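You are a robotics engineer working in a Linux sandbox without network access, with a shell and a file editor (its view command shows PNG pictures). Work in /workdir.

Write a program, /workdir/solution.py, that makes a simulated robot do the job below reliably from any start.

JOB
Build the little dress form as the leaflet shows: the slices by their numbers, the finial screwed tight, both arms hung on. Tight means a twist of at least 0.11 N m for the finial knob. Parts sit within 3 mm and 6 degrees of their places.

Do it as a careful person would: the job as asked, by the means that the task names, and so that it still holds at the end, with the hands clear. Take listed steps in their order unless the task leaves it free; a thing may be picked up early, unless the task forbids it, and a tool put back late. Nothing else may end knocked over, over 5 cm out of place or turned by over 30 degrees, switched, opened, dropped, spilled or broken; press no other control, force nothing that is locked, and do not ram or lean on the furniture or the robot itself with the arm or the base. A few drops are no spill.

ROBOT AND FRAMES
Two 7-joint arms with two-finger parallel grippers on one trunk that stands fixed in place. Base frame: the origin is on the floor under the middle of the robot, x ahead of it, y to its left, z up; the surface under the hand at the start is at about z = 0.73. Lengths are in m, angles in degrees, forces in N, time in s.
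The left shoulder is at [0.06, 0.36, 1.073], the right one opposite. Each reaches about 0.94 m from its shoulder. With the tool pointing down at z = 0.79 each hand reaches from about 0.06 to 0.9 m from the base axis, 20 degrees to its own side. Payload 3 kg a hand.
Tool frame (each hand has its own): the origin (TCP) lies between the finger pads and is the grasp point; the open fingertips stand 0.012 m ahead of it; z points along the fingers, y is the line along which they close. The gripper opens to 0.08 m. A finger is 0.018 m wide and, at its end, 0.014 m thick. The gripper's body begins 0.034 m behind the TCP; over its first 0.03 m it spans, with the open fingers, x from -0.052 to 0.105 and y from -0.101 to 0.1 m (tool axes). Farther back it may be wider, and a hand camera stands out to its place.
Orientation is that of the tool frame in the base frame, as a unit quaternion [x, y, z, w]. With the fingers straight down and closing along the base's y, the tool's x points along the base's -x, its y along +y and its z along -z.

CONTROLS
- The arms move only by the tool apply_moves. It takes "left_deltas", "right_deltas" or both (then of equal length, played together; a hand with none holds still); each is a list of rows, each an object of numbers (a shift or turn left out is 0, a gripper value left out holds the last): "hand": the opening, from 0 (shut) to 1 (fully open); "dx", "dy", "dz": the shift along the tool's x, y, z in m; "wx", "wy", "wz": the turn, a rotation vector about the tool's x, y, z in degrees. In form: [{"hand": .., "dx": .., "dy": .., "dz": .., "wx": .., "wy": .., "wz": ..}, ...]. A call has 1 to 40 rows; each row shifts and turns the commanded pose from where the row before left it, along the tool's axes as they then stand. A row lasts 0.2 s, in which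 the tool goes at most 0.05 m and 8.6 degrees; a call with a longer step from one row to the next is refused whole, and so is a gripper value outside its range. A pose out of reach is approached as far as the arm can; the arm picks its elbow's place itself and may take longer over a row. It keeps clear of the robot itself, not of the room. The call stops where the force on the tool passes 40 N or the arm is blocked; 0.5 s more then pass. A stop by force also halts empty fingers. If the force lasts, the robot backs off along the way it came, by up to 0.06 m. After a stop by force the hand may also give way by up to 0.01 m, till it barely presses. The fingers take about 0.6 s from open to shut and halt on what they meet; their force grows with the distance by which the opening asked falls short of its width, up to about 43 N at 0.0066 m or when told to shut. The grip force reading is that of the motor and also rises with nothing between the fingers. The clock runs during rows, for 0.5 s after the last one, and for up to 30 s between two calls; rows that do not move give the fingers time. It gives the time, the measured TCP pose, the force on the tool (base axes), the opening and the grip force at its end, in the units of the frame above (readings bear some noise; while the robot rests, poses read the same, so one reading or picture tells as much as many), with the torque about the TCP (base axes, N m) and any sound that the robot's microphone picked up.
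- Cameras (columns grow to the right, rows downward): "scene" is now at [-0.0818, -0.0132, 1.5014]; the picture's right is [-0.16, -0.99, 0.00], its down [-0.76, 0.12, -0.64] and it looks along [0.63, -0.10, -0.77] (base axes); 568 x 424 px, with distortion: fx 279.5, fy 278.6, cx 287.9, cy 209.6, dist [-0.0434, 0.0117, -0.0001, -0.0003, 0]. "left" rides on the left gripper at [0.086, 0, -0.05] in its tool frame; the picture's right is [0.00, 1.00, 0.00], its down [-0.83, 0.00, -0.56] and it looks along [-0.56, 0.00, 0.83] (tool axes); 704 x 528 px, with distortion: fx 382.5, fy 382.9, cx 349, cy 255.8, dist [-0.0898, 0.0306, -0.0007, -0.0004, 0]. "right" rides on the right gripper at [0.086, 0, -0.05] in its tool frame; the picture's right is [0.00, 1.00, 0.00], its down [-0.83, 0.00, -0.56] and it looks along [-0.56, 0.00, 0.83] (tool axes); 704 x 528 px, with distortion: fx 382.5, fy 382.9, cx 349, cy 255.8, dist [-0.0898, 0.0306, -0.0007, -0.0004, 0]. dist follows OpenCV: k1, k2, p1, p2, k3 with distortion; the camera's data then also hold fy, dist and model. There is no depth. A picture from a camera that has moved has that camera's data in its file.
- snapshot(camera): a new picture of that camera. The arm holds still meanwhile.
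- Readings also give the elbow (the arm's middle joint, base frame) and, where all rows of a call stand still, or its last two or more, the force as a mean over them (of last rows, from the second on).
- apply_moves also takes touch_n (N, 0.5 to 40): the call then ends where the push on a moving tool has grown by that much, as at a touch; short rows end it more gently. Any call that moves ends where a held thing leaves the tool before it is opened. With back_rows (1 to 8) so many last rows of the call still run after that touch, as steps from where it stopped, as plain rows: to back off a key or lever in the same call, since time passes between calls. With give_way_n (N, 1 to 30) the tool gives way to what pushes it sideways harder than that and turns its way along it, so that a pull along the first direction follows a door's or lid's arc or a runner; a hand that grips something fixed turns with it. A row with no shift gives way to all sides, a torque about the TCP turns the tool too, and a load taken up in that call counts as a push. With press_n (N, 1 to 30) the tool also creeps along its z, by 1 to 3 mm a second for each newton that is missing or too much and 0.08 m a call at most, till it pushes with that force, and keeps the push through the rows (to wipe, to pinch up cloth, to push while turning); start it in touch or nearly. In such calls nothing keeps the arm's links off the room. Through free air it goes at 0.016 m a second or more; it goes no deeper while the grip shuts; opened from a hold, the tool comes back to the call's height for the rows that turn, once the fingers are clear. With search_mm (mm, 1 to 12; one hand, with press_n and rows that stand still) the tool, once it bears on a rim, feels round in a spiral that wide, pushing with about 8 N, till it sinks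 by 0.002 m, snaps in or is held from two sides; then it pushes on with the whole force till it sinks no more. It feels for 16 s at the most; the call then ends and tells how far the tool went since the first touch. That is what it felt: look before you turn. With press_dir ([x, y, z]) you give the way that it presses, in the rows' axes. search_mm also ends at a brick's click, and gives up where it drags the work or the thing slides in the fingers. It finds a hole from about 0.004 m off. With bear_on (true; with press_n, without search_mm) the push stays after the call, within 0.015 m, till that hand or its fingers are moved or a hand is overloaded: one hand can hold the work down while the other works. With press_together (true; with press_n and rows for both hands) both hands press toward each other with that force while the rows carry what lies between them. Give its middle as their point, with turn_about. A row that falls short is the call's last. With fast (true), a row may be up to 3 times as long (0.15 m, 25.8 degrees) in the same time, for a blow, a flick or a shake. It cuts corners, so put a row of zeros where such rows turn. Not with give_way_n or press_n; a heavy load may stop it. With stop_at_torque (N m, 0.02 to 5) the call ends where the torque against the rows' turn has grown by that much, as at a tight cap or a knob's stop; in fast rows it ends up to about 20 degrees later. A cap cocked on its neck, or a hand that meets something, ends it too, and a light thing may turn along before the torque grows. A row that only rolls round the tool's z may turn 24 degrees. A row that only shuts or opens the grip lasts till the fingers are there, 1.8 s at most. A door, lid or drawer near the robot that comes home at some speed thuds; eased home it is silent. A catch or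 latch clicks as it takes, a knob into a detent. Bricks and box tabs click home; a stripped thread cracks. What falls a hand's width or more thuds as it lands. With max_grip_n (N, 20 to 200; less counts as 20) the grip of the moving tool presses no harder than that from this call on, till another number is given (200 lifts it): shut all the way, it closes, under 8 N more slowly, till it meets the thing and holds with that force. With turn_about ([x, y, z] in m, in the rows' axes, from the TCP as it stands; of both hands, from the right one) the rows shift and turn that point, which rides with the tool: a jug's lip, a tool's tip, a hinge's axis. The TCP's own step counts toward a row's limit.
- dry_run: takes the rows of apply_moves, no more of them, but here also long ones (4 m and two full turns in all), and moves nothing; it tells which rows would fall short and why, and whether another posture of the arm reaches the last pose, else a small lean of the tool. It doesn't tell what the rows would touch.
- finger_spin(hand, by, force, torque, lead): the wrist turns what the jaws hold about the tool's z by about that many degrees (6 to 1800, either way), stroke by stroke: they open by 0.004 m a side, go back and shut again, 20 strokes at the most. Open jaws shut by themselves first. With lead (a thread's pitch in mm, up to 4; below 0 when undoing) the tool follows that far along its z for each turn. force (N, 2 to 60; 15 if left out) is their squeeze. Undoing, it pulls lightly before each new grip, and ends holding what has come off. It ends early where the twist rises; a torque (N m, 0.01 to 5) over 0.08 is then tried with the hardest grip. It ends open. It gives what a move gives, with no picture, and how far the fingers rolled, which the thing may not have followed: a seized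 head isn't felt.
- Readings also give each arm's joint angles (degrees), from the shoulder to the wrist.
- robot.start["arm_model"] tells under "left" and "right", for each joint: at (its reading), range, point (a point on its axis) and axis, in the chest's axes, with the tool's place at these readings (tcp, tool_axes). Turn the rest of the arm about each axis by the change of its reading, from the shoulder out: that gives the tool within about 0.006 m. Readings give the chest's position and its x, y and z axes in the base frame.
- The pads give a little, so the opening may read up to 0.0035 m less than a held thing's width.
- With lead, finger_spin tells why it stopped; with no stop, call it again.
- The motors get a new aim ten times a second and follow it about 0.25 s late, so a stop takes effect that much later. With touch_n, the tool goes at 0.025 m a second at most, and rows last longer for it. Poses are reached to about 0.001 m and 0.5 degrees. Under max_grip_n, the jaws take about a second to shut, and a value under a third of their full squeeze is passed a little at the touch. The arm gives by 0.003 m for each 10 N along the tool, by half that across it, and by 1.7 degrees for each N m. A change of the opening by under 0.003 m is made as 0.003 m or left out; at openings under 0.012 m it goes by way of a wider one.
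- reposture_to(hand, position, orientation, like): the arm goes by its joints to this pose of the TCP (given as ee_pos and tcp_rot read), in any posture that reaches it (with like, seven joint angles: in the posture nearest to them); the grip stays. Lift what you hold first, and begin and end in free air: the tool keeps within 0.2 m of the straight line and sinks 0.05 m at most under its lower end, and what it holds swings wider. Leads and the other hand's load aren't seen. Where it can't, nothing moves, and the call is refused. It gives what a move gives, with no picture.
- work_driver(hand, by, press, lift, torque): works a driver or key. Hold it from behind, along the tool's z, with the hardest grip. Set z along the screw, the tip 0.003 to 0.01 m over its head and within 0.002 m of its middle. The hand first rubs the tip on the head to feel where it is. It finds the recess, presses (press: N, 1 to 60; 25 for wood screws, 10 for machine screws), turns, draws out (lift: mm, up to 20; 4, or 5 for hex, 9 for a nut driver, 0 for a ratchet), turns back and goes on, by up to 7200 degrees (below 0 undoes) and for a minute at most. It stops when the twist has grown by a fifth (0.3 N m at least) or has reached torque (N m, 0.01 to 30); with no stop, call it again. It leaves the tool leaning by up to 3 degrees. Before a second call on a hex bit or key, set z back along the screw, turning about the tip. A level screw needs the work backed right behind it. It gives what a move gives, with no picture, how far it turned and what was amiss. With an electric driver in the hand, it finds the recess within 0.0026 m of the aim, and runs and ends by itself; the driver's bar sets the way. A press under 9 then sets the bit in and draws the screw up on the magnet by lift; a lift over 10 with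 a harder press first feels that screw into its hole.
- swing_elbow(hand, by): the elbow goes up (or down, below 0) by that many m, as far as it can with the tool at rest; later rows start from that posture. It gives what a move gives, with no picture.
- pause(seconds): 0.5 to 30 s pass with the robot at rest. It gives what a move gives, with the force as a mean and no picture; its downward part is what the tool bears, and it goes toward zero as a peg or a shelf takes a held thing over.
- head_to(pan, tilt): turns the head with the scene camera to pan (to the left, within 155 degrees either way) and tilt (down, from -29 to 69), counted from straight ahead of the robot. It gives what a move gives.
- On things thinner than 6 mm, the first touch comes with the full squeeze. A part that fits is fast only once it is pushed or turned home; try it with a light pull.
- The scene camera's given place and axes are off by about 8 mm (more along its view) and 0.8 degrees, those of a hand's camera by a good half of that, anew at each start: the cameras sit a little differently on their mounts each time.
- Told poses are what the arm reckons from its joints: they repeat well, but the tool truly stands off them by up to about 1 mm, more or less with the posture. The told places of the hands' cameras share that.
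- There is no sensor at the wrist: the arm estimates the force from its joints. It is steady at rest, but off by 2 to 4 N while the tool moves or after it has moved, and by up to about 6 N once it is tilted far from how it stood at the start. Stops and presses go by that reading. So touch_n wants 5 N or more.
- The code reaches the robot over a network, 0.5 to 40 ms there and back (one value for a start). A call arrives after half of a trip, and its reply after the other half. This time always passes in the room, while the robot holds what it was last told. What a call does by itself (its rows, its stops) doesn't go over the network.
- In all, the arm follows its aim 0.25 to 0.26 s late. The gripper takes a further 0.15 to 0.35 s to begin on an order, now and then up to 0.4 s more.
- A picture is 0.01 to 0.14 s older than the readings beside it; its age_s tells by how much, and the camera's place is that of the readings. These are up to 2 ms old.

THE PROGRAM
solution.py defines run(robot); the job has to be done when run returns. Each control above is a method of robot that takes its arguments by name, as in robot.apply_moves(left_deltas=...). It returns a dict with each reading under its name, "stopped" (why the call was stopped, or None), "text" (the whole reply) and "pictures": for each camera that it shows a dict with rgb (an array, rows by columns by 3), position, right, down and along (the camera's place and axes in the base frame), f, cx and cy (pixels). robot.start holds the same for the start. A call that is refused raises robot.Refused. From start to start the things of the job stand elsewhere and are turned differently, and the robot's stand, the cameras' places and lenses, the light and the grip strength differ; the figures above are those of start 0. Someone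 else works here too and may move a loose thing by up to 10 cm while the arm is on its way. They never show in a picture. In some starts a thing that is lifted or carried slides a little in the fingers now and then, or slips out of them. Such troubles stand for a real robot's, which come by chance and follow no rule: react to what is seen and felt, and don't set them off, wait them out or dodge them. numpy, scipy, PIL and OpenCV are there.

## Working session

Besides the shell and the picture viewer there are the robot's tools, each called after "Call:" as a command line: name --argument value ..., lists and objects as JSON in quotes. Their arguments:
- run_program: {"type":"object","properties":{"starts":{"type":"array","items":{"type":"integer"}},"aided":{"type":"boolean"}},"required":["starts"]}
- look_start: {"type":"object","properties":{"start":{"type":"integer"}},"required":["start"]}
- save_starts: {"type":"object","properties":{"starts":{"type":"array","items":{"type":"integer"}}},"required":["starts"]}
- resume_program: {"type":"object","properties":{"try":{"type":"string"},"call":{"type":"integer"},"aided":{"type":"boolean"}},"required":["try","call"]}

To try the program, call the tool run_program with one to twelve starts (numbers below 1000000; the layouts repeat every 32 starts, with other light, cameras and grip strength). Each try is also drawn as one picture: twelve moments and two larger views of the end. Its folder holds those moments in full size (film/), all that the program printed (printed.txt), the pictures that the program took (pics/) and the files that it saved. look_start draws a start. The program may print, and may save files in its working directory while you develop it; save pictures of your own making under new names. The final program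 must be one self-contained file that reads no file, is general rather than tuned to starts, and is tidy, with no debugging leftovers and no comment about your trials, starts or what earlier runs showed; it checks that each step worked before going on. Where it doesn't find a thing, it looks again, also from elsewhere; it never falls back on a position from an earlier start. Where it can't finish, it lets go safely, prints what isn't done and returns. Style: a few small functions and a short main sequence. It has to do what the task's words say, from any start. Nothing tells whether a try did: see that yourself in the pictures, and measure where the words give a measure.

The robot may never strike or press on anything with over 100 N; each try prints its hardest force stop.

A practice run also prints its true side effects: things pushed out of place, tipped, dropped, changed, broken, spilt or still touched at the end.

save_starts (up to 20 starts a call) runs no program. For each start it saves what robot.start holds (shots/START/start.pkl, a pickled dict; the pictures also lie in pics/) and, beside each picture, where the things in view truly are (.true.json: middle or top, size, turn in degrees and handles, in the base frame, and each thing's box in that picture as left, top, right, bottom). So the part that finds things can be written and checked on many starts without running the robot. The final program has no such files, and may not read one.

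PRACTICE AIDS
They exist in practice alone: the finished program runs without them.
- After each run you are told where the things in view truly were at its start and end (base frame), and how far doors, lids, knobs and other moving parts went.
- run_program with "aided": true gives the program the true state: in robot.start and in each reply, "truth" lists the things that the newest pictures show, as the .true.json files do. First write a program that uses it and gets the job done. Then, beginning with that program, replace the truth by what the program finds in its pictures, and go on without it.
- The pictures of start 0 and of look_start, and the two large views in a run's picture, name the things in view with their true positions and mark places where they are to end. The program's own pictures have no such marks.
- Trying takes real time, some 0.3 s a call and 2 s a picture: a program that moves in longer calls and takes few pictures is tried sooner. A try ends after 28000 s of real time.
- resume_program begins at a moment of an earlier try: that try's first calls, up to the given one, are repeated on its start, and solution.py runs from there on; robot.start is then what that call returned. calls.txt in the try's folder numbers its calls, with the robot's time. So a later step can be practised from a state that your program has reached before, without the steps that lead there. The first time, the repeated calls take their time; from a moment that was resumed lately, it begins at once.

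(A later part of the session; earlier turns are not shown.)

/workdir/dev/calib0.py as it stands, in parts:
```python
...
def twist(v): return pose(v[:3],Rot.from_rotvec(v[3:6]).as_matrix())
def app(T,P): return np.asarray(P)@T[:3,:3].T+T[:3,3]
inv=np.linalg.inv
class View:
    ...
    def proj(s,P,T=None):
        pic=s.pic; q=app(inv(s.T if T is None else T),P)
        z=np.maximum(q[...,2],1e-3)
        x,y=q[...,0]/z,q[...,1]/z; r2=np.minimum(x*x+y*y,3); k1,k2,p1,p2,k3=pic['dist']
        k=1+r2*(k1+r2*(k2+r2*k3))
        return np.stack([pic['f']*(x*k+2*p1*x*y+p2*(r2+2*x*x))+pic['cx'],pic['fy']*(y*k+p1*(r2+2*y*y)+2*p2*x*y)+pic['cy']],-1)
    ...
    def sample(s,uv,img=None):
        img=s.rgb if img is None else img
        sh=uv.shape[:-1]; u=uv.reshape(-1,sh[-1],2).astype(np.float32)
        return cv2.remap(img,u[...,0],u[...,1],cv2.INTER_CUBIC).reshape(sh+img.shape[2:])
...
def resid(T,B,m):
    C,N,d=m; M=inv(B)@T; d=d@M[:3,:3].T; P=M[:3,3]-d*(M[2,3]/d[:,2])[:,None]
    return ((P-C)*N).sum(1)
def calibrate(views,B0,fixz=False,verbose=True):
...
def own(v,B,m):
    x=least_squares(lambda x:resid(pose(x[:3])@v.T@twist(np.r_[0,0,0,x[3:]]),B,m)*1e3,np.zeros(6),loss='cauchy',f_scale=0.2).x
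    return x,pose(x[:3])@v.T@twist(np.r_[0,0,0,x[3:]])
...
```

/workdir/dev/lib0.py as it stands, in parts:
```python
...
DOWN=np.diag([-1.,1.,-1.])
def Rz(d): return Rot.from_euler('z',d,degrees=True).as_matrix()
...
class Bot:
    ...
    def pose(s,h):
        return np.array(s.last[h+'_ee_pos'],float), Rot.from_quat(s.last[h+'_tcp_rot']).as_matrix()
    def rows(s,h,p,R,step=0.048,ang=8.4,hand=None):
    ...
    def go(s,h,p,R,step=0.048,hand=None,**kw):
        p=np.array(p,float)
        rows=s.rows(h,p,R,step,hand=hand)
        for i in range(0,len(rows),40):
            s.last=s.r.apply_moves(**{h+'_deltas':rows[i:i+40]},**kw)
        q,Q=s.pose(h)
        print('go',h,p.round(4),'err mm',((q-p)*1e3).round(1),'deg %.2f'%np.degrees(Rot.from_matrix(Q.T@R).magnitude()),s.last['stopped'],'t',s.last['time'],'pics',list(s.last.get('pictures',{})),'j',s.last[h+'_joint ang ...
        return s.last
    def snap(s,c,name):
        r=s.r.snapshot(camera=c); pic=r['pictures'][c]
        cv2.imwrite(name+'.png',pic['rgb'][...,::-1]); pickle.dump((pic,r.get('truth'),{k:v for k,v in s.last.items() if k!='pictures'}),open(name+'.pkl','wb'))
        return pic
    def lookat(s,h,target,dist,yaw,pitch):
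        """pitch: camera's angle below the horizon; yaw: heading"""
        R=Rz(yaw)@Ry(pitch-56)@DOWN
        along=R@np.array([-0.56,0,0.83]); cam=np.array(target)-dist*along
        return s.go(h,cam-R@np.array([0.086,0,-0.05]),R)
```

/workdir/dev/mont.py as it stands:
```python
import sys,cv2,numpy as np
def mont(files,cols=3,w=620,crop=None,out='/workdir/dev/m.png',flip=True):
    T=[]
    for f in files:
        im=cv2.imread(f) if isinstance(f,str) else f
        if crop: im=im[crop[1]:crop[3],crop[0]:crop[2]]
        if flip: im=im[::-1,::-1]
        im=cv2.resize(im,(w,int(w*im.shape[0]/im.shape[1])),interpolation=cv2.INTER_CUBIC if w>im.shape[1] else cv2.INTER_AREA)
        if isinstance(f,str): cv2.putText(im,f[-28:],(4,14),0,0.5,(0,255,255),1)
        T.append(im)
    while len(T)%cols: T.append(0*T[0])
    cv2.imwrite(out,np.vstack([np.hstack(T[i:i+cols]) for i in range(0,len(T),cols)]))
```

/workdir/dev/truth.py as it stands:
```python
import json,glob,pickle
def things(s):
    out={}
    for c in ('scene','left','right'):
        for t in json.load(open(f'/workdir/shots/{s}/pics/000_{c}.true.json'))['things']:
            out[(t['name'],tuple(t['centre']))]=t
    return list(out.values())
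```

```bash
cd /workdir; python3 - <<'E'
s=open('dev/lib0.py').read()
s=s.replace("rows=s.rows(h,p,R,step,hand=hand)\n","rows=s.rows(h,p,R,step,hand=hand)+[{'dx':0}]*3\n")
s=s.replace("'pics',list(s.last.get('pictures',{})),","")
open('dev/lib0.py','w').write(s)
E
cat dev/lib0.py > solution.py; cat >> solution.py <<'E'
def T(b,name,i=0):
    return [t for t in b.r.start['truth'] if t['name']==name][i]
def grip(b,h,v,**kw):
    b.last=b.r.apply_moves(**{h+'_deltas':[{'hand':v}]},**kw)
    print('grip',v,b.last[h+'_finger_gap'],b.last[h+'_grip_force'],b.last['time'])
def run(robot):
    b=Bot(robot)
    b.go('left',[0.4,0.5,1.05],DOWN)
    def tour(h,names):
        for n in names:
            t=T(b,n); c=np.array(t['centre']); c[2]=t['foot_top_z'][1]-0.008
            for i,(yaw,pitch,d) in enumerate([(0,88,0.165),(-60,50,0.19),(60,50,0.19)]):
                b.lookat(h,c,d,yaw,pitch); b.snap(h,'%s_%s%d'%(h[0],n.split()[-1 if n.startswith(('form','dress','neck')) else 0],i))
            p,R=b.pose(h); b.go(h,[p[0],p[1],0.95],DOWN)
    tour('right',['shoulder slice','midriff slice','hem slice','dress form stand','form neck','neck disc','finial knob'])
    c=T(b,'belly slice')['centre']
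    for i,(yaw,pitch,d) in enumerate([(0,88,0.2),(-60,55,0.22),(60,55,0.22)]):
        b.lookat('right',c,d,yaw,pitch); b.snap('right','r_belly%d'%i)
    b.go('right',[0.55,-0.4,0.95],DOWN)
    for i,(yaw,pitch,d) in enumerate([(0,88,0.2),(0,30,0.2),(-50,45,0.22)]):
        b.lookat('right',[0.675,-0.465,0.83],d,yaw,pitch); b.snap('right','r_arm%d'%i)
    print(robot.dry_run(right_deltas=[{'dx':-0.5},{'dx':0.5},{'wz':170},{'wz':170}]))
    b.go('right',[0.4,-0.45,1.05],DOWN)
    tour('left',['hip slice','rib slice','waist slice','bust slice'])
    b.go('left',[0.4,0.5,1.05],DOWN)
    t=T(b,'dress form stand'); c=t['centre']; R=Rz(40)@DOWN
    b.go('right',[c[0],c[1],0.9],R,hand=1)
    b.go('right',[c[0],c[1],0.813],R,step=0.02)
    grip(b,'right',0,max_grip_n=200); b.snap('right','stand_grip')
    print(robot.pause(seconds=1)['right_ft_force'])
    b.go('right',[c[0],c[1],0.83],R,step=0.01); b.snap('right','stand_lift')
    print(robot.pause(seconds=1)['right_ft_force'])
    b.go('right',[c[0]-0.07,c[1]+0.06,0.83],DOWN,step=0.01)
    b.go('right',[c[0]-0.07,c[1]+0.06,0.813],DOWN,step=0.005)
    grip(b,'right',1)
    b.go('right',[c[0]-0.07,c[1]+0.06,0.95],DOWN)
    b.go('right',[0.4,-0.45,1.05],DOWN)
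E
```

```text
(no output)
```

Call:
run_program --starts '[0]' --aided true

```text
start 0: the program ran to its end; ended at 184 s after 107 calls; force stops 0; side effects: none; picture: runs/006_start0/film.png
truly, at the start (base frame, m): dress form stand middle [0.596, -0.096, 0.78], turned 40.0 degrees; hem slice middle [0.623, -0.276, 0.753], turned -39.0 degrees; hip slice middle [0.463, 0.282, 0.753], turned 21.0 degrees; belly slice middle [0.55, -0.446, 0.753], turned 95.0 degrees; waist slice middle [0.712, 0.051, 0.753], turned 111.0 degrees; midriff slice middle [0.505, -0.322, 0.753], turned -78.0 degrees; rib slice middle [0.697, 0.18, 0.753], turned 104.0 degrees; bust slice middle [0.554, 0.1, 0.753], turned 158.0 degrees; shoulder slice middle [0.434, -0.504, 0.754], turned 157.0 degrees; form neck middle [0.442, -0.236, 0.759], turned 100.0 degrees; neck disc middle [0.46, -0.11, 0.749], turned -90.0 degrees; form arm middle [0.675, -0.515, 0.797], turned -90.0 degrees; form arm middle [0.675, -0.415, 0.797], turned 90.0 degrees; finial knob middle [0.382, -0.011, 0.741], turned -176.0 degrees; dress form leaflet middle [0.895, -0.084, 0.863], turned -88.0 degrees; green work board middle [0.575, -0.11, 0.782], turned -90.0 degrees
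truly, at the end (base frame, m): dress form stand middle [0.526, -0.038, 0.78], turned 0.0 degrees; hem slice middle [0.623, -0.276, 0.753], turned -39.0 degrees; hip slice middle [0.463, 0.282, 0.753], turned 21.0 degrees; belly slice middle [0.55, -0.446, 0.753], turned 95.0 degrees; waist slice middle [0.712, 0.051, 0.753], turned 111.0 degrees; midriff slice middle [0.505, -0.322, 0.753], turned -78.0 degrees; rib slice middle [0.697, 0.18, 0.753], turned 104.0 degrees; bust slice middle [0.554, 0.1, 0.753], turned 158.0 degrees; shoulder slice middle [0.434, -0.504, 0.754], turned 157.0 degrees; form neck middle [0.442, -0.236, 0.759], turned 100.0 degrees; neck disc middle [0.46, -0.11, 0.749], turned -90.0 degrees; form arm middle [0.675, -0.515, 0.797], turned -90.0 degrees; form arm middle [0.675, -0.415, 0.797], turned 90.0 degrees; finial knob middle [0.382, -0.011, 0.741], turned -176.0 degrees; folded toddler sweatshirt middle [0.724, 0.6, 0.768], turned -89.0 degrees
t [0.6816 0.1522 0.95  ] err mm [ 0.4  0.3 -0.1] deg 0.16 None t 135.0 j [23.5, 25.9, -5.7, 101.1, 3.1, 53.2, 16.5] F [0.9, -1.5, -1.6]
go left [0.7526 0.051  0.8361] err mm [-20.9  30.   33.4] deg 9.63 None t 136.6 j [20.0, 75.4, 0.9, 23.8, 6.8, 101.8, 20.5] F [0.9, 0.2, 1.0]
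go left [0.6962 0.0783 0.864 ] err mm [ 0.1 -0.2  0. ] deg 0.26 None t 139.6 j [12.6, 38.6, 12.1, 96.3, -5.4, 41.3, -34.2] F [1.4, -1.8, -0.5]
go left [0.6962 0.0237 0.864 ] err mm [-0.5  0.3 -0.3] deg 0.16 None t 143.8 j [41.5, 45.1, -15.8, 84.4, 6.5, 51.9, 86.2] F [0.5, 0.4, -0.2]
go left [0.6957 0.024  0.95  ] err mm [ 0.  -0.2  0. ] deg 0.43 None t 146.6 j [29.7, 37.0, -2.5, 82.8, 2.0, 60.1, 26.5] F [1.2, -0.6, 0.5]
go left [0.5946 0.1    0.8361] err mm [-0.3  1.1  0.3] deg 0.30 None t 148.5 j [21.1, 43.0, 1.4, 88.3, 10.8, 79.0, 17.6] F [2.0, -0.8, 0.3]
go left [0.5382 0.1273 0.864 ] err mm [ 0.1 -0.2  0.2] deg 0.34 None t 151.4 j [14.7, 15.8, 10.5, 134.8, 1.0, 24.5, -36.2] F [1.1, -2.4, 0.5]
go left [0.5382 0.0727 0.864 ] err mm [-0.1  0.2 -0.4] deg 0.22 None t 155.6 j [49.2, 21.0, -17.0, 125.5, 0.1, 34.7, 93.0] F [0.7, -0.3, 0.0]
go left [0.5381 0.0729 0.95  ] err mm [ 0.6 -0.1  0.2] deg 0.20 None t 158.4 j [38.1, 10.6, -7.2, 124.2, 1.9, 45.2, 29.7] F [0.6, -1.2, 0.3]
go left [0.4  0.5  1.05] err mm [-0.8 -0.3  1.1] deg 0.11 None t 161.5 j [11.6, -36.4, -32.0, 151.4, -20.9, 62.3, -5.1] F [1.6, -1.6, -0.6]
go right [ 0.596 -0.096  0.9  ] err mm [ 0.2 -0.2 -1.6] deg 0.17 None t 164.4 j [46.9, 23.0, -21.4, 116.6, 12.0, 42.5, -21.7] F [3.0, -0.1, -1.2]
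go right [ 0.596 -0.096  0.813] err mm [0.2 0.  0.4] deg 0.17 None t 166.5 j [43.5, 32.7, -17.0, 116.0, 16.4, 33.5, -24.6] F [2.4, -0.8, 0.6]
grip 0 0.0547 43.7 168.3
[0.7, 3.5, 1.0]
go right [ 0.596 -0.096  0.83 ] err mm [ 1.1 -2.5 -0.1] deg 0.32 None t 171.4 j [43.4, 30.6, -17.4, 116.2, 15.7, 35.6, -24.6] F [3.1, 0.6, -14.9]
[3.0, 0.6, -14.8]
go right [ 0.526 -0.036  0.83 ] err mm [0.3 0.2 0.2] deg 0.34 None t 176.1 j [60.3, 28.2, -24.7, 122.6, 21.5, 33.3, 19.7] F [3.9, -0.9, -13.3]
go right [ 0.526 -0.036  0.813] err mm [-0.6 -0.6  0.4] deg 0.47 None t 178.0 j [59.9, 30.2, -23.9, 122.5, 22.3, 31.4, 19.9] F [3.6, -3.5, -11.0]
grip 1 0.0797 0.1 179.1
go right [ 0.526 -0.036  0.95 ] err mm [ 0.1 -0.1 -0.4] deg 0.26 None t 180.8 j [64.4, 14.0, -30.4, 121.9, 9.7, 46.5, 28.3] F [1.5, -2.9, 0.2]
go right [ 0.4  -0.45  1.05] err mm [ 0.4 -0.1 -1.3] deg 0.16 None t 183.9 j [32.4, -46.5, -43.6, 152.8, -32.5, 68.1, 12.5] F [3.0, -0.2, -0.2]
```

```bash
cd /workdir; grep -v '^go' $(ls -d runs/* | tail -1)/printed.txt | cut -c1-1500; grep -c stopped $(ls -d runs/* | tail -1)/printed.txt
```

```text
{'stopped': None, 'text': 'right hand would fall short: row 1, 2, 3, 4 (row 1: the arm is stretched; short by 0.184 m and 0.0 degrees; another posture of the arm reaches the last pose)', 'right hand would fall short': 'row 1, 2, 3, 4 (row 1: the arm is stretched; short by 0.184 m and 0.0 degrees; another posture of the arm reaches the last pose)', 'truth': [{'name': 'dress form stand', 'centre': [0.596, -0.096, 0.78], 'size': [0.13, 0.13, 0.083], 'yaw': 40.0, 'tilt': 0, 'foot_top_z': [0.739, 0.822]}, {'name': 'hem slice', 'centre': [0.623, -0.276, 0.753], 'size': [0.088, 0.057, 0.028], 'yaw': -39.0, 'tilt': 0, 'foot_top_z': [0.739, 0.767]}, {'name': 'hip slice', 'centre': [0.463, 0.282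, 0.753], 'size': [0.088, 0.057, 0.028], 'yaw': 21.0, 'tilt': 0, 'foot_top_z': [0.739, 0.767]}, {'name': 'belly slice', 'centre': [0.55, -0.446, 0.753], 'size': [0.08, 0.052, 0.028], 'yaw': 95.0, 'tilt': 0, 'foot_top_z': [0.739, 0.767]}, {'name': 'waist slice', 'centre': [0.712, 0.051, 0.753], 'size': [0.066, 0.044, 0.028], 'yaw': 111.0, 'tilt': 0, 'foot_top_z': [0.739, 0.767]}, {'name': 'midriff slice', 'centre': [0.505, -0.322, 0.753], 'size': [0.074, 0.052, 0.028], 'yaw': -78.0, 'tilt': 0, 'foot_top_z': [0.739, 0.767]}, {'name': 'rib slice', 'centre': [0.697, 0.18, 0.753], 'size': [0.08, 0.058, 0.028], 'yaw': 104.0, 'tilt': 0, 'foot_top_z': [0.739, 0.767]}, {'name': 'bust slice', 'centre': [0.554, 0.1, 0.753], 'size': [0.092, 0.058, 0.028], 'yaw': 158.0, 'tilt': 0, 'foot_top_z': [0.739, 0.767
grip 0 0.0547 43.7 168.3
[0.7, 3.5, 1.0]
[3.0, 0.6, -14.8]
grip 1 0.0797 0.1 179.1
1
```

```bash
cd /workdir/dev; cat > geo.py <<'E'
from calib0 import *
import os
MOUNT=pose((0.086,0,-0.05),Rot.from_matrix(np.array([[0,1,0],[-0.827,0,-0.562],[-0.562,0,0.827]]).T).as_matrix())
def load(f,h,mode=1):
    p,_,l=pickle.load(open(f,'rb')); v=View(p); v.name=os.path.basename(f)[:-4]; v.last=l
    T=v.told@inv(MOUNT)
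    if mode: T[:3,3]=l[h+'_ee_pos']
    if mode==2: T[:3,:3]=Rot.from_quat(l[h+'_tcp_rot']).as_matrix()
    v.tool=T; v.told=T@MOUNT
    return v
def rect(v,F,hx,hy,res,axes=(0,1)):
    a,b=np.meshgrid(np.arange(-hx,hx+1e-9,res),-np.arange(-hy,hy+1e-9,res))
    P=np.zeros(a.shape+(3,)); P[...,axes[0]]=a; P[...,axes[1]]=b
    return np.clip(v.sample(v.proj(app(F,P))),0,255).astype(np.uint8)
def Z(d): return Rot.from_euler('z',d,degrees=True).as_matrix()
if __name__=='__main__':
  out={}
  for h in ('left','right'):
    for mode in (0,2,1):
        V=[load(f,h,mode) for f in sorted(glob.glob('../runs/006_start0/%s_*.pkl'%h[0]))]
        x,B,M=calibrate(V,pose((0.575,-0.11,0.739)))
        r=np.concatenate([resid(v.T,B,m) for v,m in zip(V,M)])*1e3
        print(h,mode,np.median(abs(r))*1.5, np.sqrt(np.mean(np.minimum(r**2,1))))
    for v,m in zip(V,M):
        if len(m[0])>15: v.T=own(v,B,m)[1]
        out[v.name]=v
    out[h]=x
  pickle.dump(out,open('geo.pkl','wb'))
E
python3 geo.py
```

```text
mount mm [ 1.4  -1.94  7.96] deg [-0.366  0.237  0.237] board [ 0.5734 -0.1101  0.7376] 0.04
left 0 0.2072726143882292 0.2540292315570337
mount mm [ 1.61 -1.95  7.73] deg [-0.38   0.179  0.191] board [ 0.5738 -0.1098  0.7381] 0.02
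left 2 0.2273976334418032 0.26418350068063473
mount mm [ 1.47 -1.81  7.56] deg [-0.359  0.213  0.236] board [ 0.5738 -0.1099  0.7383] 0.02
left 1 0.2052497021524241 0.2480270109380639
mount mm [1.74 1.72 0.63] deg [ 0.428  0.314 -0.439] board [ 0.5755 -0.1087  0.7375] 0.02
right 0 0.18957665712857064 0.22150592340669217
mount mm [1.94 1.96 0.08] deg [ 0.441  0.295 -0.482] board [ 0.575  -0.1098  0.739 ] 0.06
right 2 0.34967883239640785 0.39097751027382444
mount mm [1.74 1.82 0.11] deg [ 0.433  0.323 -0.454] board [ 0.5749 -0.1101  0.739 ] 0.03
right 1 0.16797812678276403 0.21368311232813392
```

```bash
cd /workdir/dev; cat > g2.py <<'E'
from geo import *
from truth import things
from mont import mont
V=pickle.load(open('geo.pkl','rb'))
TT={t['name'].split()[-1 if t['name'].startswith(('form','dress','neck')) else 0]:t for t in things(0)}
ims=[]
for n in ['hem','hip','belly','waist','midriff','rib','bust','shoulder','stand']:
    h='l' if 'l_'+n+'0' in V else 'r'; v=V[h+'_'+n+'0']; t=TT[n]
    z=0.814 if n=='stand' else 0.759
    c=np.array([*t['centre'][:2],z])+(np.array([-0.0012,0,-0.0007]) if h=='l' else 0)
    im=rect(v,pose(c,Z(t['yaw'])),0.055,0.036,0.0002)[...,::-1].copy()
    for k in range(-5,6): cv2.line(im,(275+50*k,0),(275+50*k,360),(255,255,0),1) if k==0 else cv2.line(im,(275+50*k,176),(275+50*k,184),(255,255,0),1)
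    for k in range(-3,4): cv2.line(im,(0 if k==0 else 271,180+50*k),(550 if k==0 else 279,180+50*k),(255,255,0),1)
    ims.append(im)
mont(ims,3,551,flip=False)
E
python3 g2.py
```

```text
(no output)
```

View /workdir/dev/m.png

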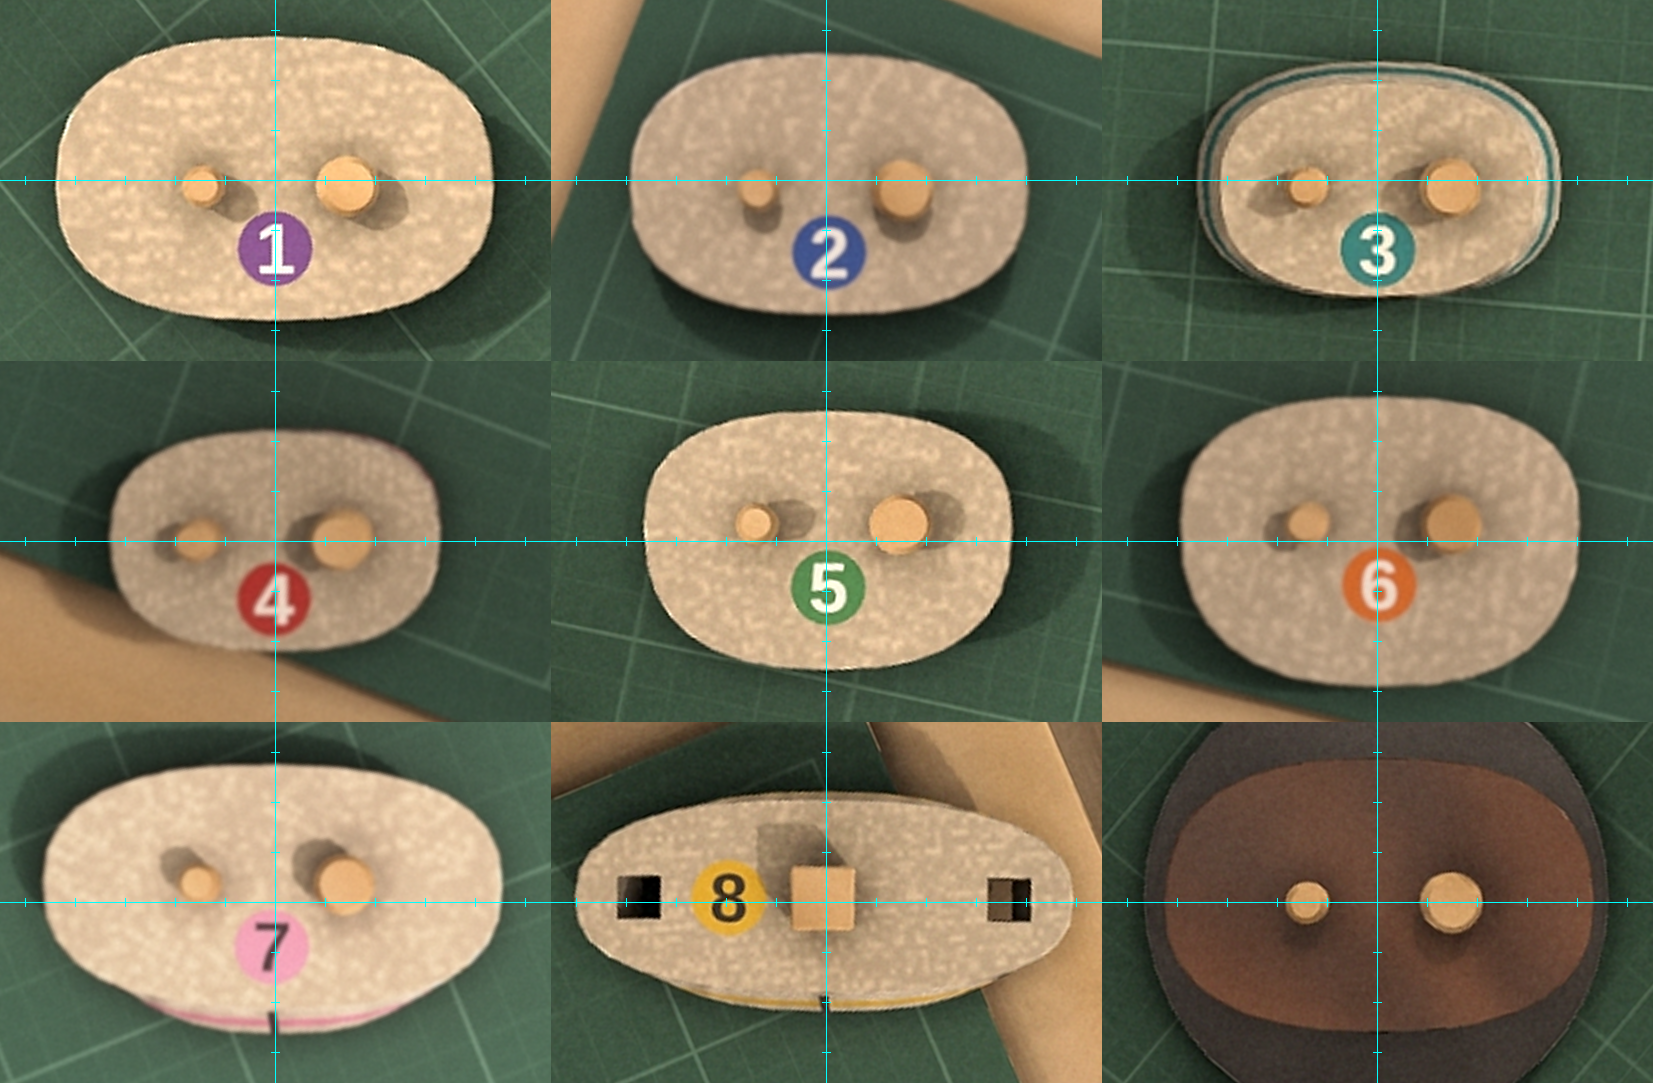

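```bash
cd /workdir/dev; cat > g3.py <<'E'
from geo import *
from truth import things
from scipy.ndimage import gaussian_filter1d as gf
V=pickle.load(open('geo.pkl','rb'))
TT={t['name'].split()[-1 if t['name'].startswith(('form','dress','neck')) else 0]:t for t in things(0)}
def oval(a,bf,bb,n,z,k=72):
    t=(np.arange(k)+.5)*2*np.pi/k; c,s=np.cos(t),np.sin(t)
    b=np.where(s<0,bf,bb)
    r=(abs(c/a)**n+abs(s/b)**n)**(-1/n)
    return np.c_[r*c,r*s,0*c+z]
def circ(x,y,z,r,k=32):
    t=np.arange(k)*2*np.pi/k; return np.c_[x+r*np.cos(t),y+r*np.sin(t),0*t+z]
def meas(v,P,reach):
    uv=v.proj(P); t=np.roll(uv,-1,0)-np.roll(uv,1,0); t/=np.linalg.norm(t,axis=1)[:,None]; n=np.c_[t[:,1],-t[:,0]]
    o=np.arange(-reach-2,reach+2.01,0.25)
    S=uv[:,None,None]+o[None,:,None,None]*n[:,None,None]+np.arange(-2,3)[None,None,:,None]*t[:,None,None]
    c=v.sample(S).mean(2); g=np.linalg.norm(gf(c,3,axis=1,order=1,mode='nearest'),axis=2)
    i=g[:,8:-8].argmax(1)+8
    return uv+o[i][:,None]*n,n
init=dict(hem=(44,27,30),hip=(40,25,27),belly=(32,22,21),waist=(33,22,22),midriff=(37,29,23),rib=(40,33,25),bust=(46,25,24),shoulder=(50,19,20),stand=(43,26,29))
dy=dict(hem=-1.5,hip=-2,belly=-1.5,waist=0.5,midriff=3,rib=4,bust=4,shoulder=1,stand=0)
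for n,(a,bf,bb) in init.items():
    h='l' if 'l_'+n+'0' in V else 'r'; vs=[V[h+'_'+n+str(i)] for i in range(3)]; t=TT[n]
    z=0.814 if n=='stand' else 0.759
    F=pose(np.array([*t['centre'][:2],z])+(np.array([-0.0012,0,-0.0007]) if h=='l' else 0),Z(t['yaw']))@pose((0,dy[n]*1e-3,0))
    # x,y,z,yaw,a,bf,bb,n,label y,label r,peg x,peg z,r big,r small,label x
    x=np.array([0,0,0,0,a,bf,bb,2.6,-12.5,7.5,14,8,5,3,0.])
    if n=='shoulder': x[8]=0; x[14]=-19
    def model(x):
        G=F@twist(np.r_[x[:3]*1e-3,0,0,np.radians(x[3])])
        L=[oval(*x[4:8],0)]
        if n!='stand': L.append(circ(x[14],x[8],0,x[9]))
        if n!='shoulder': L+=[circ(x[10],0,x[11],x[12],16),circ(-x[10],0,x[11],x[13],16)]
        else:
            for sx in (-1,1):
                q=np.array([[1,-.4],[1,0],[1,.4],[.4,1],[0,1],[-.4,1],[-1,.4],[-1,0],[-1,-.4],[-.4,-1],[0,-1],[.4,-1]]); 
                L.append(np.c_[sx*(x[10]+23)+q[:,0]*(x[13]+1.3),q[:,1]*(x[13]+1.3),0*q[:,0]])
            L.append(np.c_[q*(x[12]+1),0*q[:,0]+x[11]+2])
        return [app(G,l*1e-3) for l in L]
    x0=x.copy()
    for reach in (3,2,1.5,1.5):
        M=[[meas(v,P,reach) for P in model(x)] for v in vs]
        def f(x):
            L=model(x); return np.concatenate([((v.proj(P)-m[0])*m[1]).sum(1) for v,Mv in zip(vs,M) for P,m in zip(L,Mv)]+[(x-x0)*0.05])
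        r=least_squares(f,x,loss='cauchy',f_scale=0.4); x=r.x
    print(n.ljust(9),x.round(2).tolist(),np.median(abs(r.fun)).round(2))
E
python3 g3.py
cat > g4.py <<'E'
from geo import *
from mont import mont
V=pickle.load(open('geo.pkl','rb'))
def grid(im,res,step=0.01):
    im=im[...,::-1].copy(); H,W=im.shape[:2]; k=int(round(step/res))
    for i in range(-20,21):
        for j in range(-20,21):
            cv2.drawMarker(im,(W//2+i*k,H//2+j*k),(255,255,0) if i or j else (0,0,255),cv2.MARKER_CROSS,5)
    return im
d='../runs/005_start0/'
def side(f,F,axes,hx=0.055,hy=0.055,res=0.0002):
    v=load(d+f+'.pkl','left'); v.T=v.told@twist(V['left'])
    T=pose(v.last['right_ee_pos'],Rot.from_quat(v.last['right_tcp_rot']).as_matrix())
    return grid(rect(v,T@F,hx,hy,res,axes),res)
FL=pose(R=np.diag([-1.,1,-1]))
ims=[side('hem e_u1',pose((0,0,0.015)),(0,1)),side('shoue_u1',pose((0,0,0.022)),(0,1)),side('formk_u1',pose((0,0,0.018)),(0,1),0.0275,0.0275,0.0001),
 side('arm_u1',FL@pose((0,0,-0.04)),(0,2)),side('arm_u1',FL@pose((0,0,-0.005)),(0,2),0.0275,0.0275,0.0001),side('neckc_u3',FL,(0,2),0.0275,0.0275,0.0001)]
mont(ims,3,551,flip=False)
E
python3 g4.py
```

```text
hem       [-0.32, 0.45, -0.02, -0.0, 43.73, 26.78, 29.69, 2.51, -12.57, 7.4, 14.22, 8.03, 4.58, 3.17, 0.29] 0.24
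hip       [0.41, 0.44, 0.07, -0.48, 39.71, 25.11, 26.73, 2.5, -12.89, 7.28, 14.19, 7.74, 4.72, 3.19, 0.25] 0.23
belly     [0.19, 0.26, 0.05, -0.38, 31.48, 21.83, 20.59, 2.52, -12.65, 7.4, 13.94, 8.05, 4.55, 2.87, -0.06] 0.02
waist     [0.13, 0.53, 0.06, 0.03, 33.0, 22.76, 20.9, 2.5, -12.63, 7.25, 13.5, 7.87, 4.53, 3.55, -0.45] 0.21
midriff   [0.36, 0.22, -0.24, -0.17, 36.79, 28.94, 22.82, 2.5, -12.4, 7.41, 13.96, 8.18, 4.62, 2.77, 0.05] 0.22
rib       [0.55, -0.12, -0.31, -0.42, 39.93, 32.84, 25.01, 2.51, -12.63, 7.32, 13.94, 8.24, 4.58, 2.82, -0.12] 0.24
bust      [-0.36, -0.44, 0.11, -0.58, 45.78, 24.58, 23.87, 2.51, -12.4, 7.37, 14.25, 7.82, 5.02, 2.77, -0.26] 0.24
shoulder  [-0.47, -0.3, 0.18, -0.46, 49.7, 18.63, 19.74, 2.47, 0.04, 7.37, 13.96, 7.58, 4.9, 3.0, -19.13] 0.22
stand     [0.26, 0.06, -0.44, 0.07, 42.91, 25.88, 28.86, 2.47, -12.5, 7.5, 13.93, 6.68, 5.88, 4.08, 0.0] 0.26
```

View /workdir/dev/m.png

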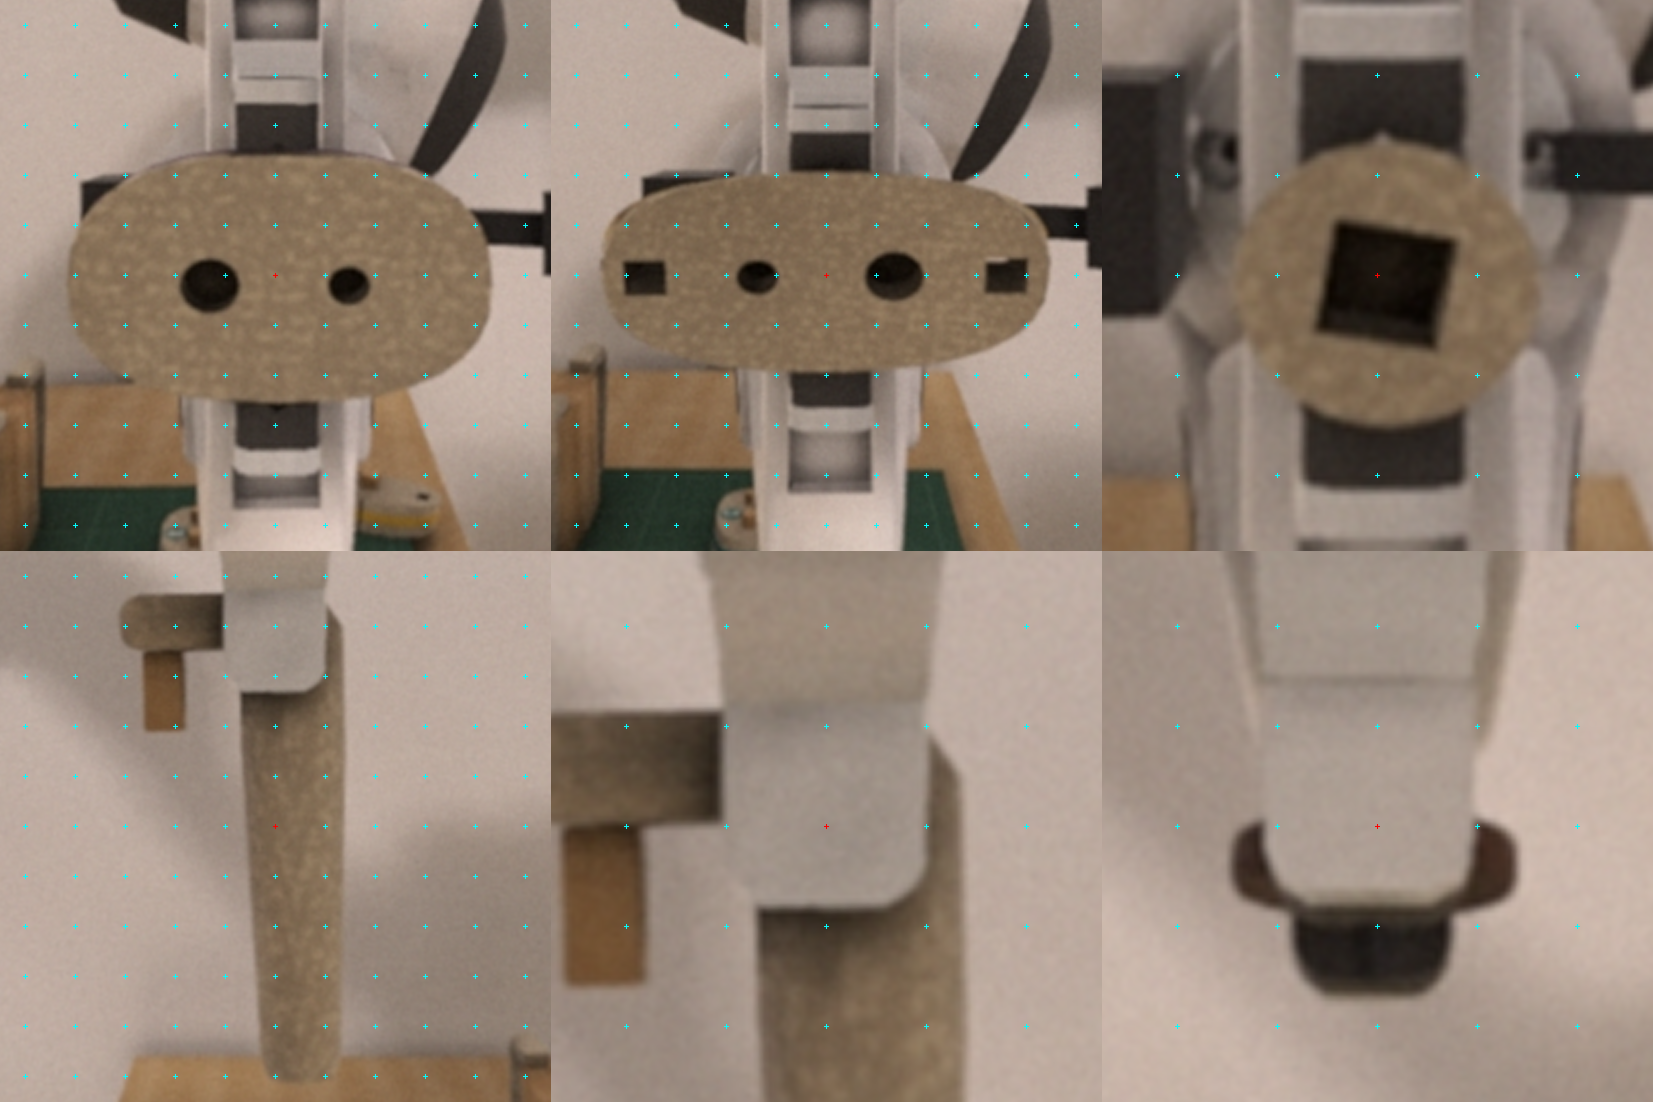

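```bash
cd /workdir/dev; python3 -c "
from mont import *
d='../runs/005_start0/';e='../runs/006_start0/'
def c(f,x0,y0,x1,y1): return cv2.imread(f)[y0:y1,x0:x1]
mont([c(d+'shoue_pre.png',40,330,280,510),c(d+'shoue_own.png',215,320,495,530),c(d+'formk_grip.png',215,318,495,528),
c(e+'r_knob1.png',309,226,389,286),c(e+'r_knob2.png',309,226,389,286),c(e+'r_neck1.png',279,211,419,316),c(e+'r_arm1.png',169,126,529,396),c(e+'r_arm2.png',169,126,529,396),c(e+'r_stand1.png',189,86,509,326)] if 0 else
[c(d+'shoue_pre.png',40,330,280,510),c(d+'shoue_own.png',215,318,495,528),c(d+'formk_grip.png',215,318,495,528),
c(e+'r_finial1.png',309,226,389,286),c(e+'r_finial2.png',309,226,389,286),c(e+'r_neck1.png',279,181,419,286),c(e+'r_arm1.png',169,66,529,336),c(e+'r_arm2.png',169,66,529,336),c(e+'r_stand1.png',169,46,529,316)],3,540)
"
```

```text
(no output)
```

View /workdir/dev/m.png

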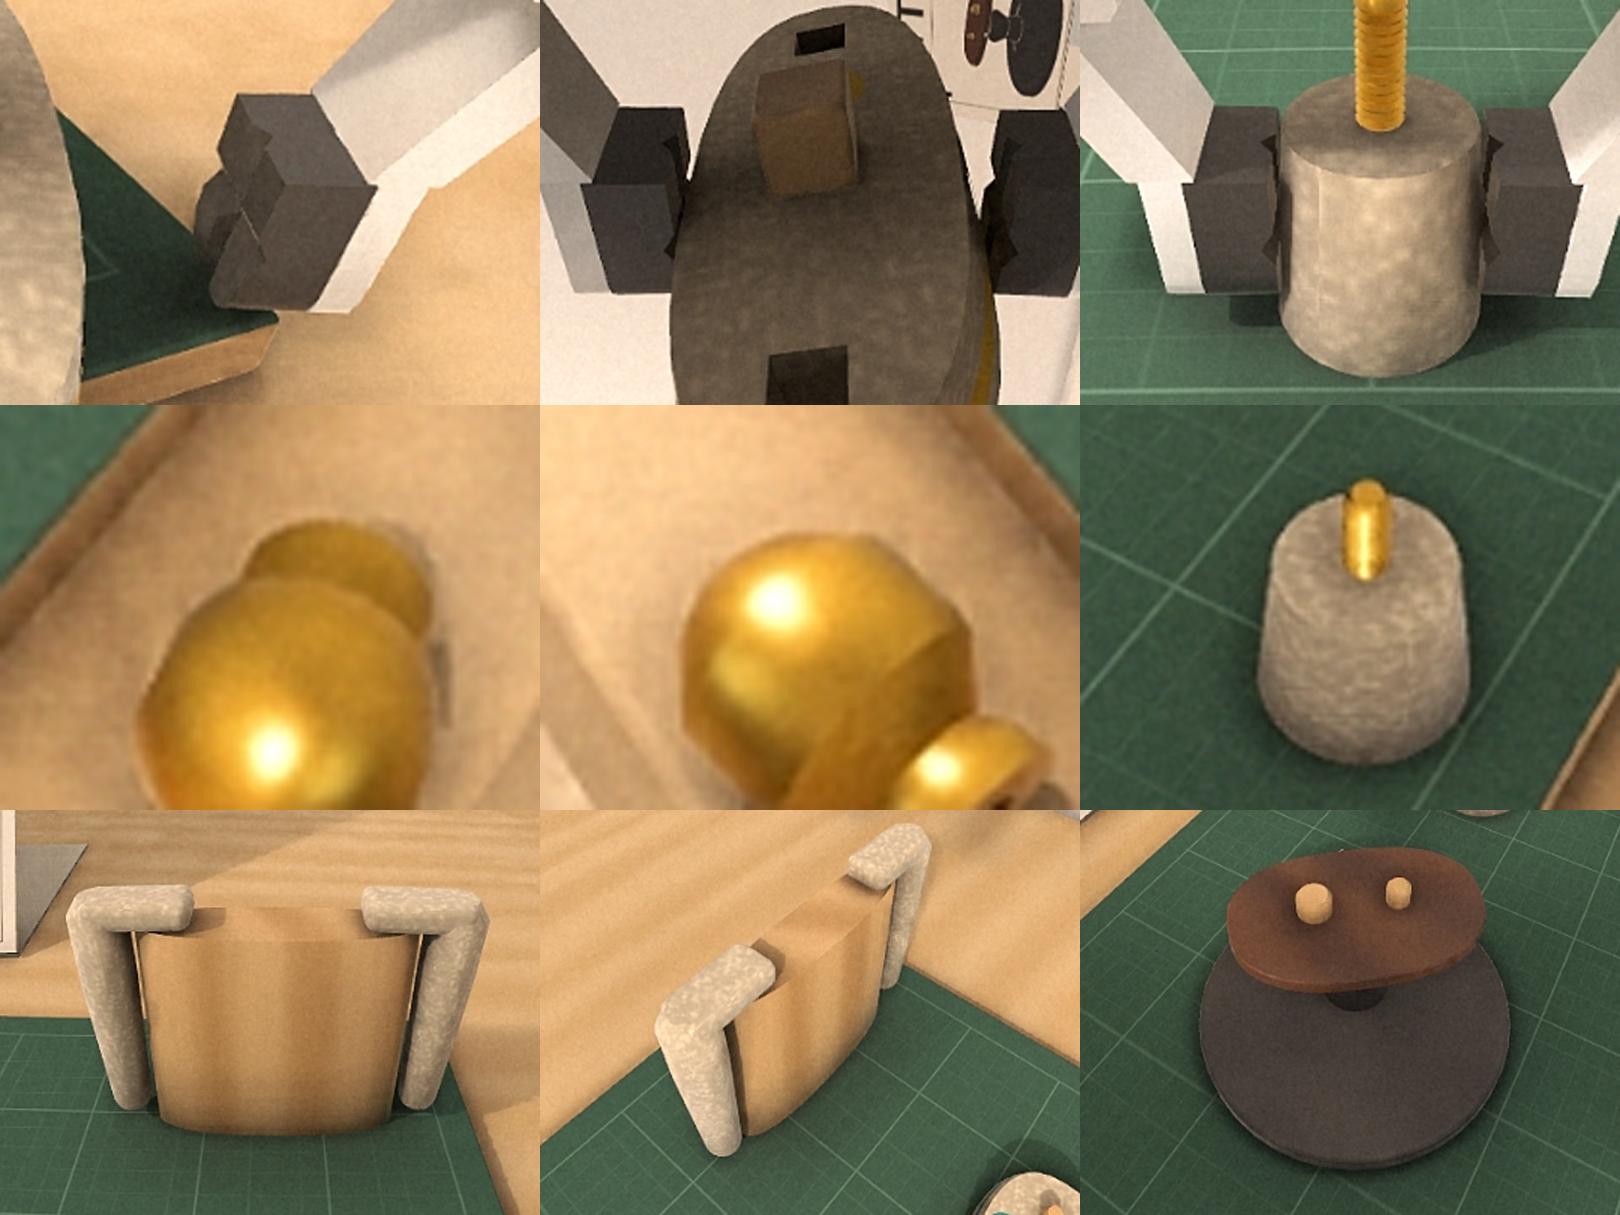

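```bash
mkdir -p /workdir/src; cd /workdir/src; cat > a_geom.py <<'E'
import itertools

import cv2
import numpy as np
from numpy.linalg import inv, norm
from scipy.ndimage import gaussian_filter1d
from scipy.optimize import least_squares
from scipy.spatial import ConvexHull
from scipy.spatial.transform import Rotation

MM = 0.001
UP = np.array([0.0, 0.0, 1.0])


class Trouble(Exception):
    """A step did not work out."""


# ---------------------------------------------------------------- poses (4 x 4 matrices)

def shift(x=0.0, y=0.0, z=0.0):
    pose = np.eye(4)
    pose[:3, 3] = x, y, z
    return pose


def screw(six):
    """The pose of a shift and a rotation vector."""
    pose = shift(*six[:3])
    pose[:3, :3] = cv2.Rodrigues(np.array(six[3:6], float))[0]
    return pose


def unscrew(pose):
    return np.r_[pose[:3, 3], Rotation.from_matrix(pose[:3, :3]).as_rotvec()]


def turn(axis, degrees):
    return screw(np.radians(degrees) * np.eye(6)[3 + "xyz".index(axis)])


def placed(pose, position):
    """The same orientation at another position."""
    return shift(*(position - pose[:3, 3])) @ pose


def apply(pose, points):
    return np.asarray(points) @ pose[:3, :3].T + pose[:3, 3]


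def unit(vectors):
    return vectors / np.maximum(norm(vectors, axis=-1, keepdims=True), 1e-12)


def angle(a, b):
    return np.degrees(np.arccos(np.clip(unit(a) @ unit(b), -1, 1)))


def heading(vector):
    return np.degrees(np.arctan2(vector[1], vector[0]))


def wrap(degrees, period=360):
    return (degrees + period / 2) % period - period / 2


DOWN = turn("y", 180)
E
cat > ../dev/mk.sh <<'E'
#!/bin/bash
# usage: mk.sh expfile parts...   -> /workdir/solution.py
cd /workdir/src; e=$1; shift
cat "$@" > /workdir/solution.py; [ -n "$e" ] && cat /workdir/dev/$e >> /workdir/solution.py
python3 -m py_compile /workdir/solution.py
E
chmod +x ../dev/mk.sh
cat > ../dev/e_survey.py <<'E'

import pickle
MOUNT = shift(0.086, 0, -0.05) @ turn("y", -34.2) @ turn("z", 90)
class H:
    def __init__(s, robot, side):
        s.r, s.side = robot, side; s.read(robot.start); s.aim = s.pose.copy()
    def read(s, reply):
        s.reply = reply
        s.pose = shift(*reply[s.side + "_ee_pos"]); s.pose[:3,:3] = Rotation.from_quat(reply[s.side + "_tcp_rot"]).as_matrix()
    def go(s, T):
        d = unscrew(inv(s.aim) @ T); n = int(max(1, np.ceil(norm(d[:3]) / 0.048), np.ceil(np.degrees(norm(d[3:])) / 8.4)))
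        P = [s.aim @ screw(d * i / n) for i in range(n + 1)]
        rows = [dict(zip("dx dy dz wx wy wz".split(), map(float, unscrew(inv(a) @ b) * [1,1,1,57.29578,57.29578,57.29578]))) for a, b in zip(P, P[1:])] + [{"dx": 0}] * 2
        s.read(s.r.apply_moves(**{s.side + "_deltas": rows})); s.aim = T
        e = unscrew(inv(T) @ s.pose)
        print(s.side, T[:3,3].round(3), (e[:3]*1e3).round(1), np.degrees(e[3:]).round(2), s.reply["stopped"], s.reply[s.side + "_joint angles"])
        if norm(e[:3]) > 0.004: s.aim = s.pose.copy()
    def snap(s, out):
        r = s.r.snapshot(camera=s.side); out.append((s.side, r["pictures"][s.side], {k: v for k, v in s.reply.items() if k != "pictures"}))
def lookat(target, dist, yaw, pitch):
    T = shift(*target) @ turn("z", yaw) @ turn("y", pitch - 55.8) @ DOWN @ placed(MOUNT, np.zeros(3))
    return T @ shift(z=-dist) @ inv(MOUNT)
def run(robot):
    hands = {s: H(robot, s) for s in ("left", "right")}; out = []
    sg = dict(left=1, right=-1)
    for s, h in hands.items(): h.go(shift(0.36, 0.46 * sg[s], 1.12) @ DOWN)
    r = robot.snapshot(camera="scene"); out.append(("scene", r["pictures"]["scene"], r.get("truth")))
    b = [t for t in robot.start["truth"] if t["name"] == "green work board"][0]
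    B = shift(*b["centre"][:2], 0.739) @ turn("z", b["yaw"] + 90)
    for s, h in hands.items():
        k = sg[s]
        for x, y, dist, yaw, pitch in [(0.0, 0.33, 0.36, 0, 65), (0.0, 0.08, 0.36, -10, 65), (-0.05, 0.12, 0.27, -80, 45), (-0.1, 0.2, 0.27, 0, 88), (-0.07, 0.3, 0.27, 80, 50)]:
            h.go(lookat(apply(B, (x, y * k, 0)), dist, yaw * k, pitch)); h.snap(out)
        h.go(shift(0.36, 0.46 * k, 1.12) @ DOWN)
    pickle.dump((out, robot.start["truth"]), open("survey.pkl", "wb"))
E
../dev/mk.sh e_survey.py a_geom.py
```

```text
(no output)
```

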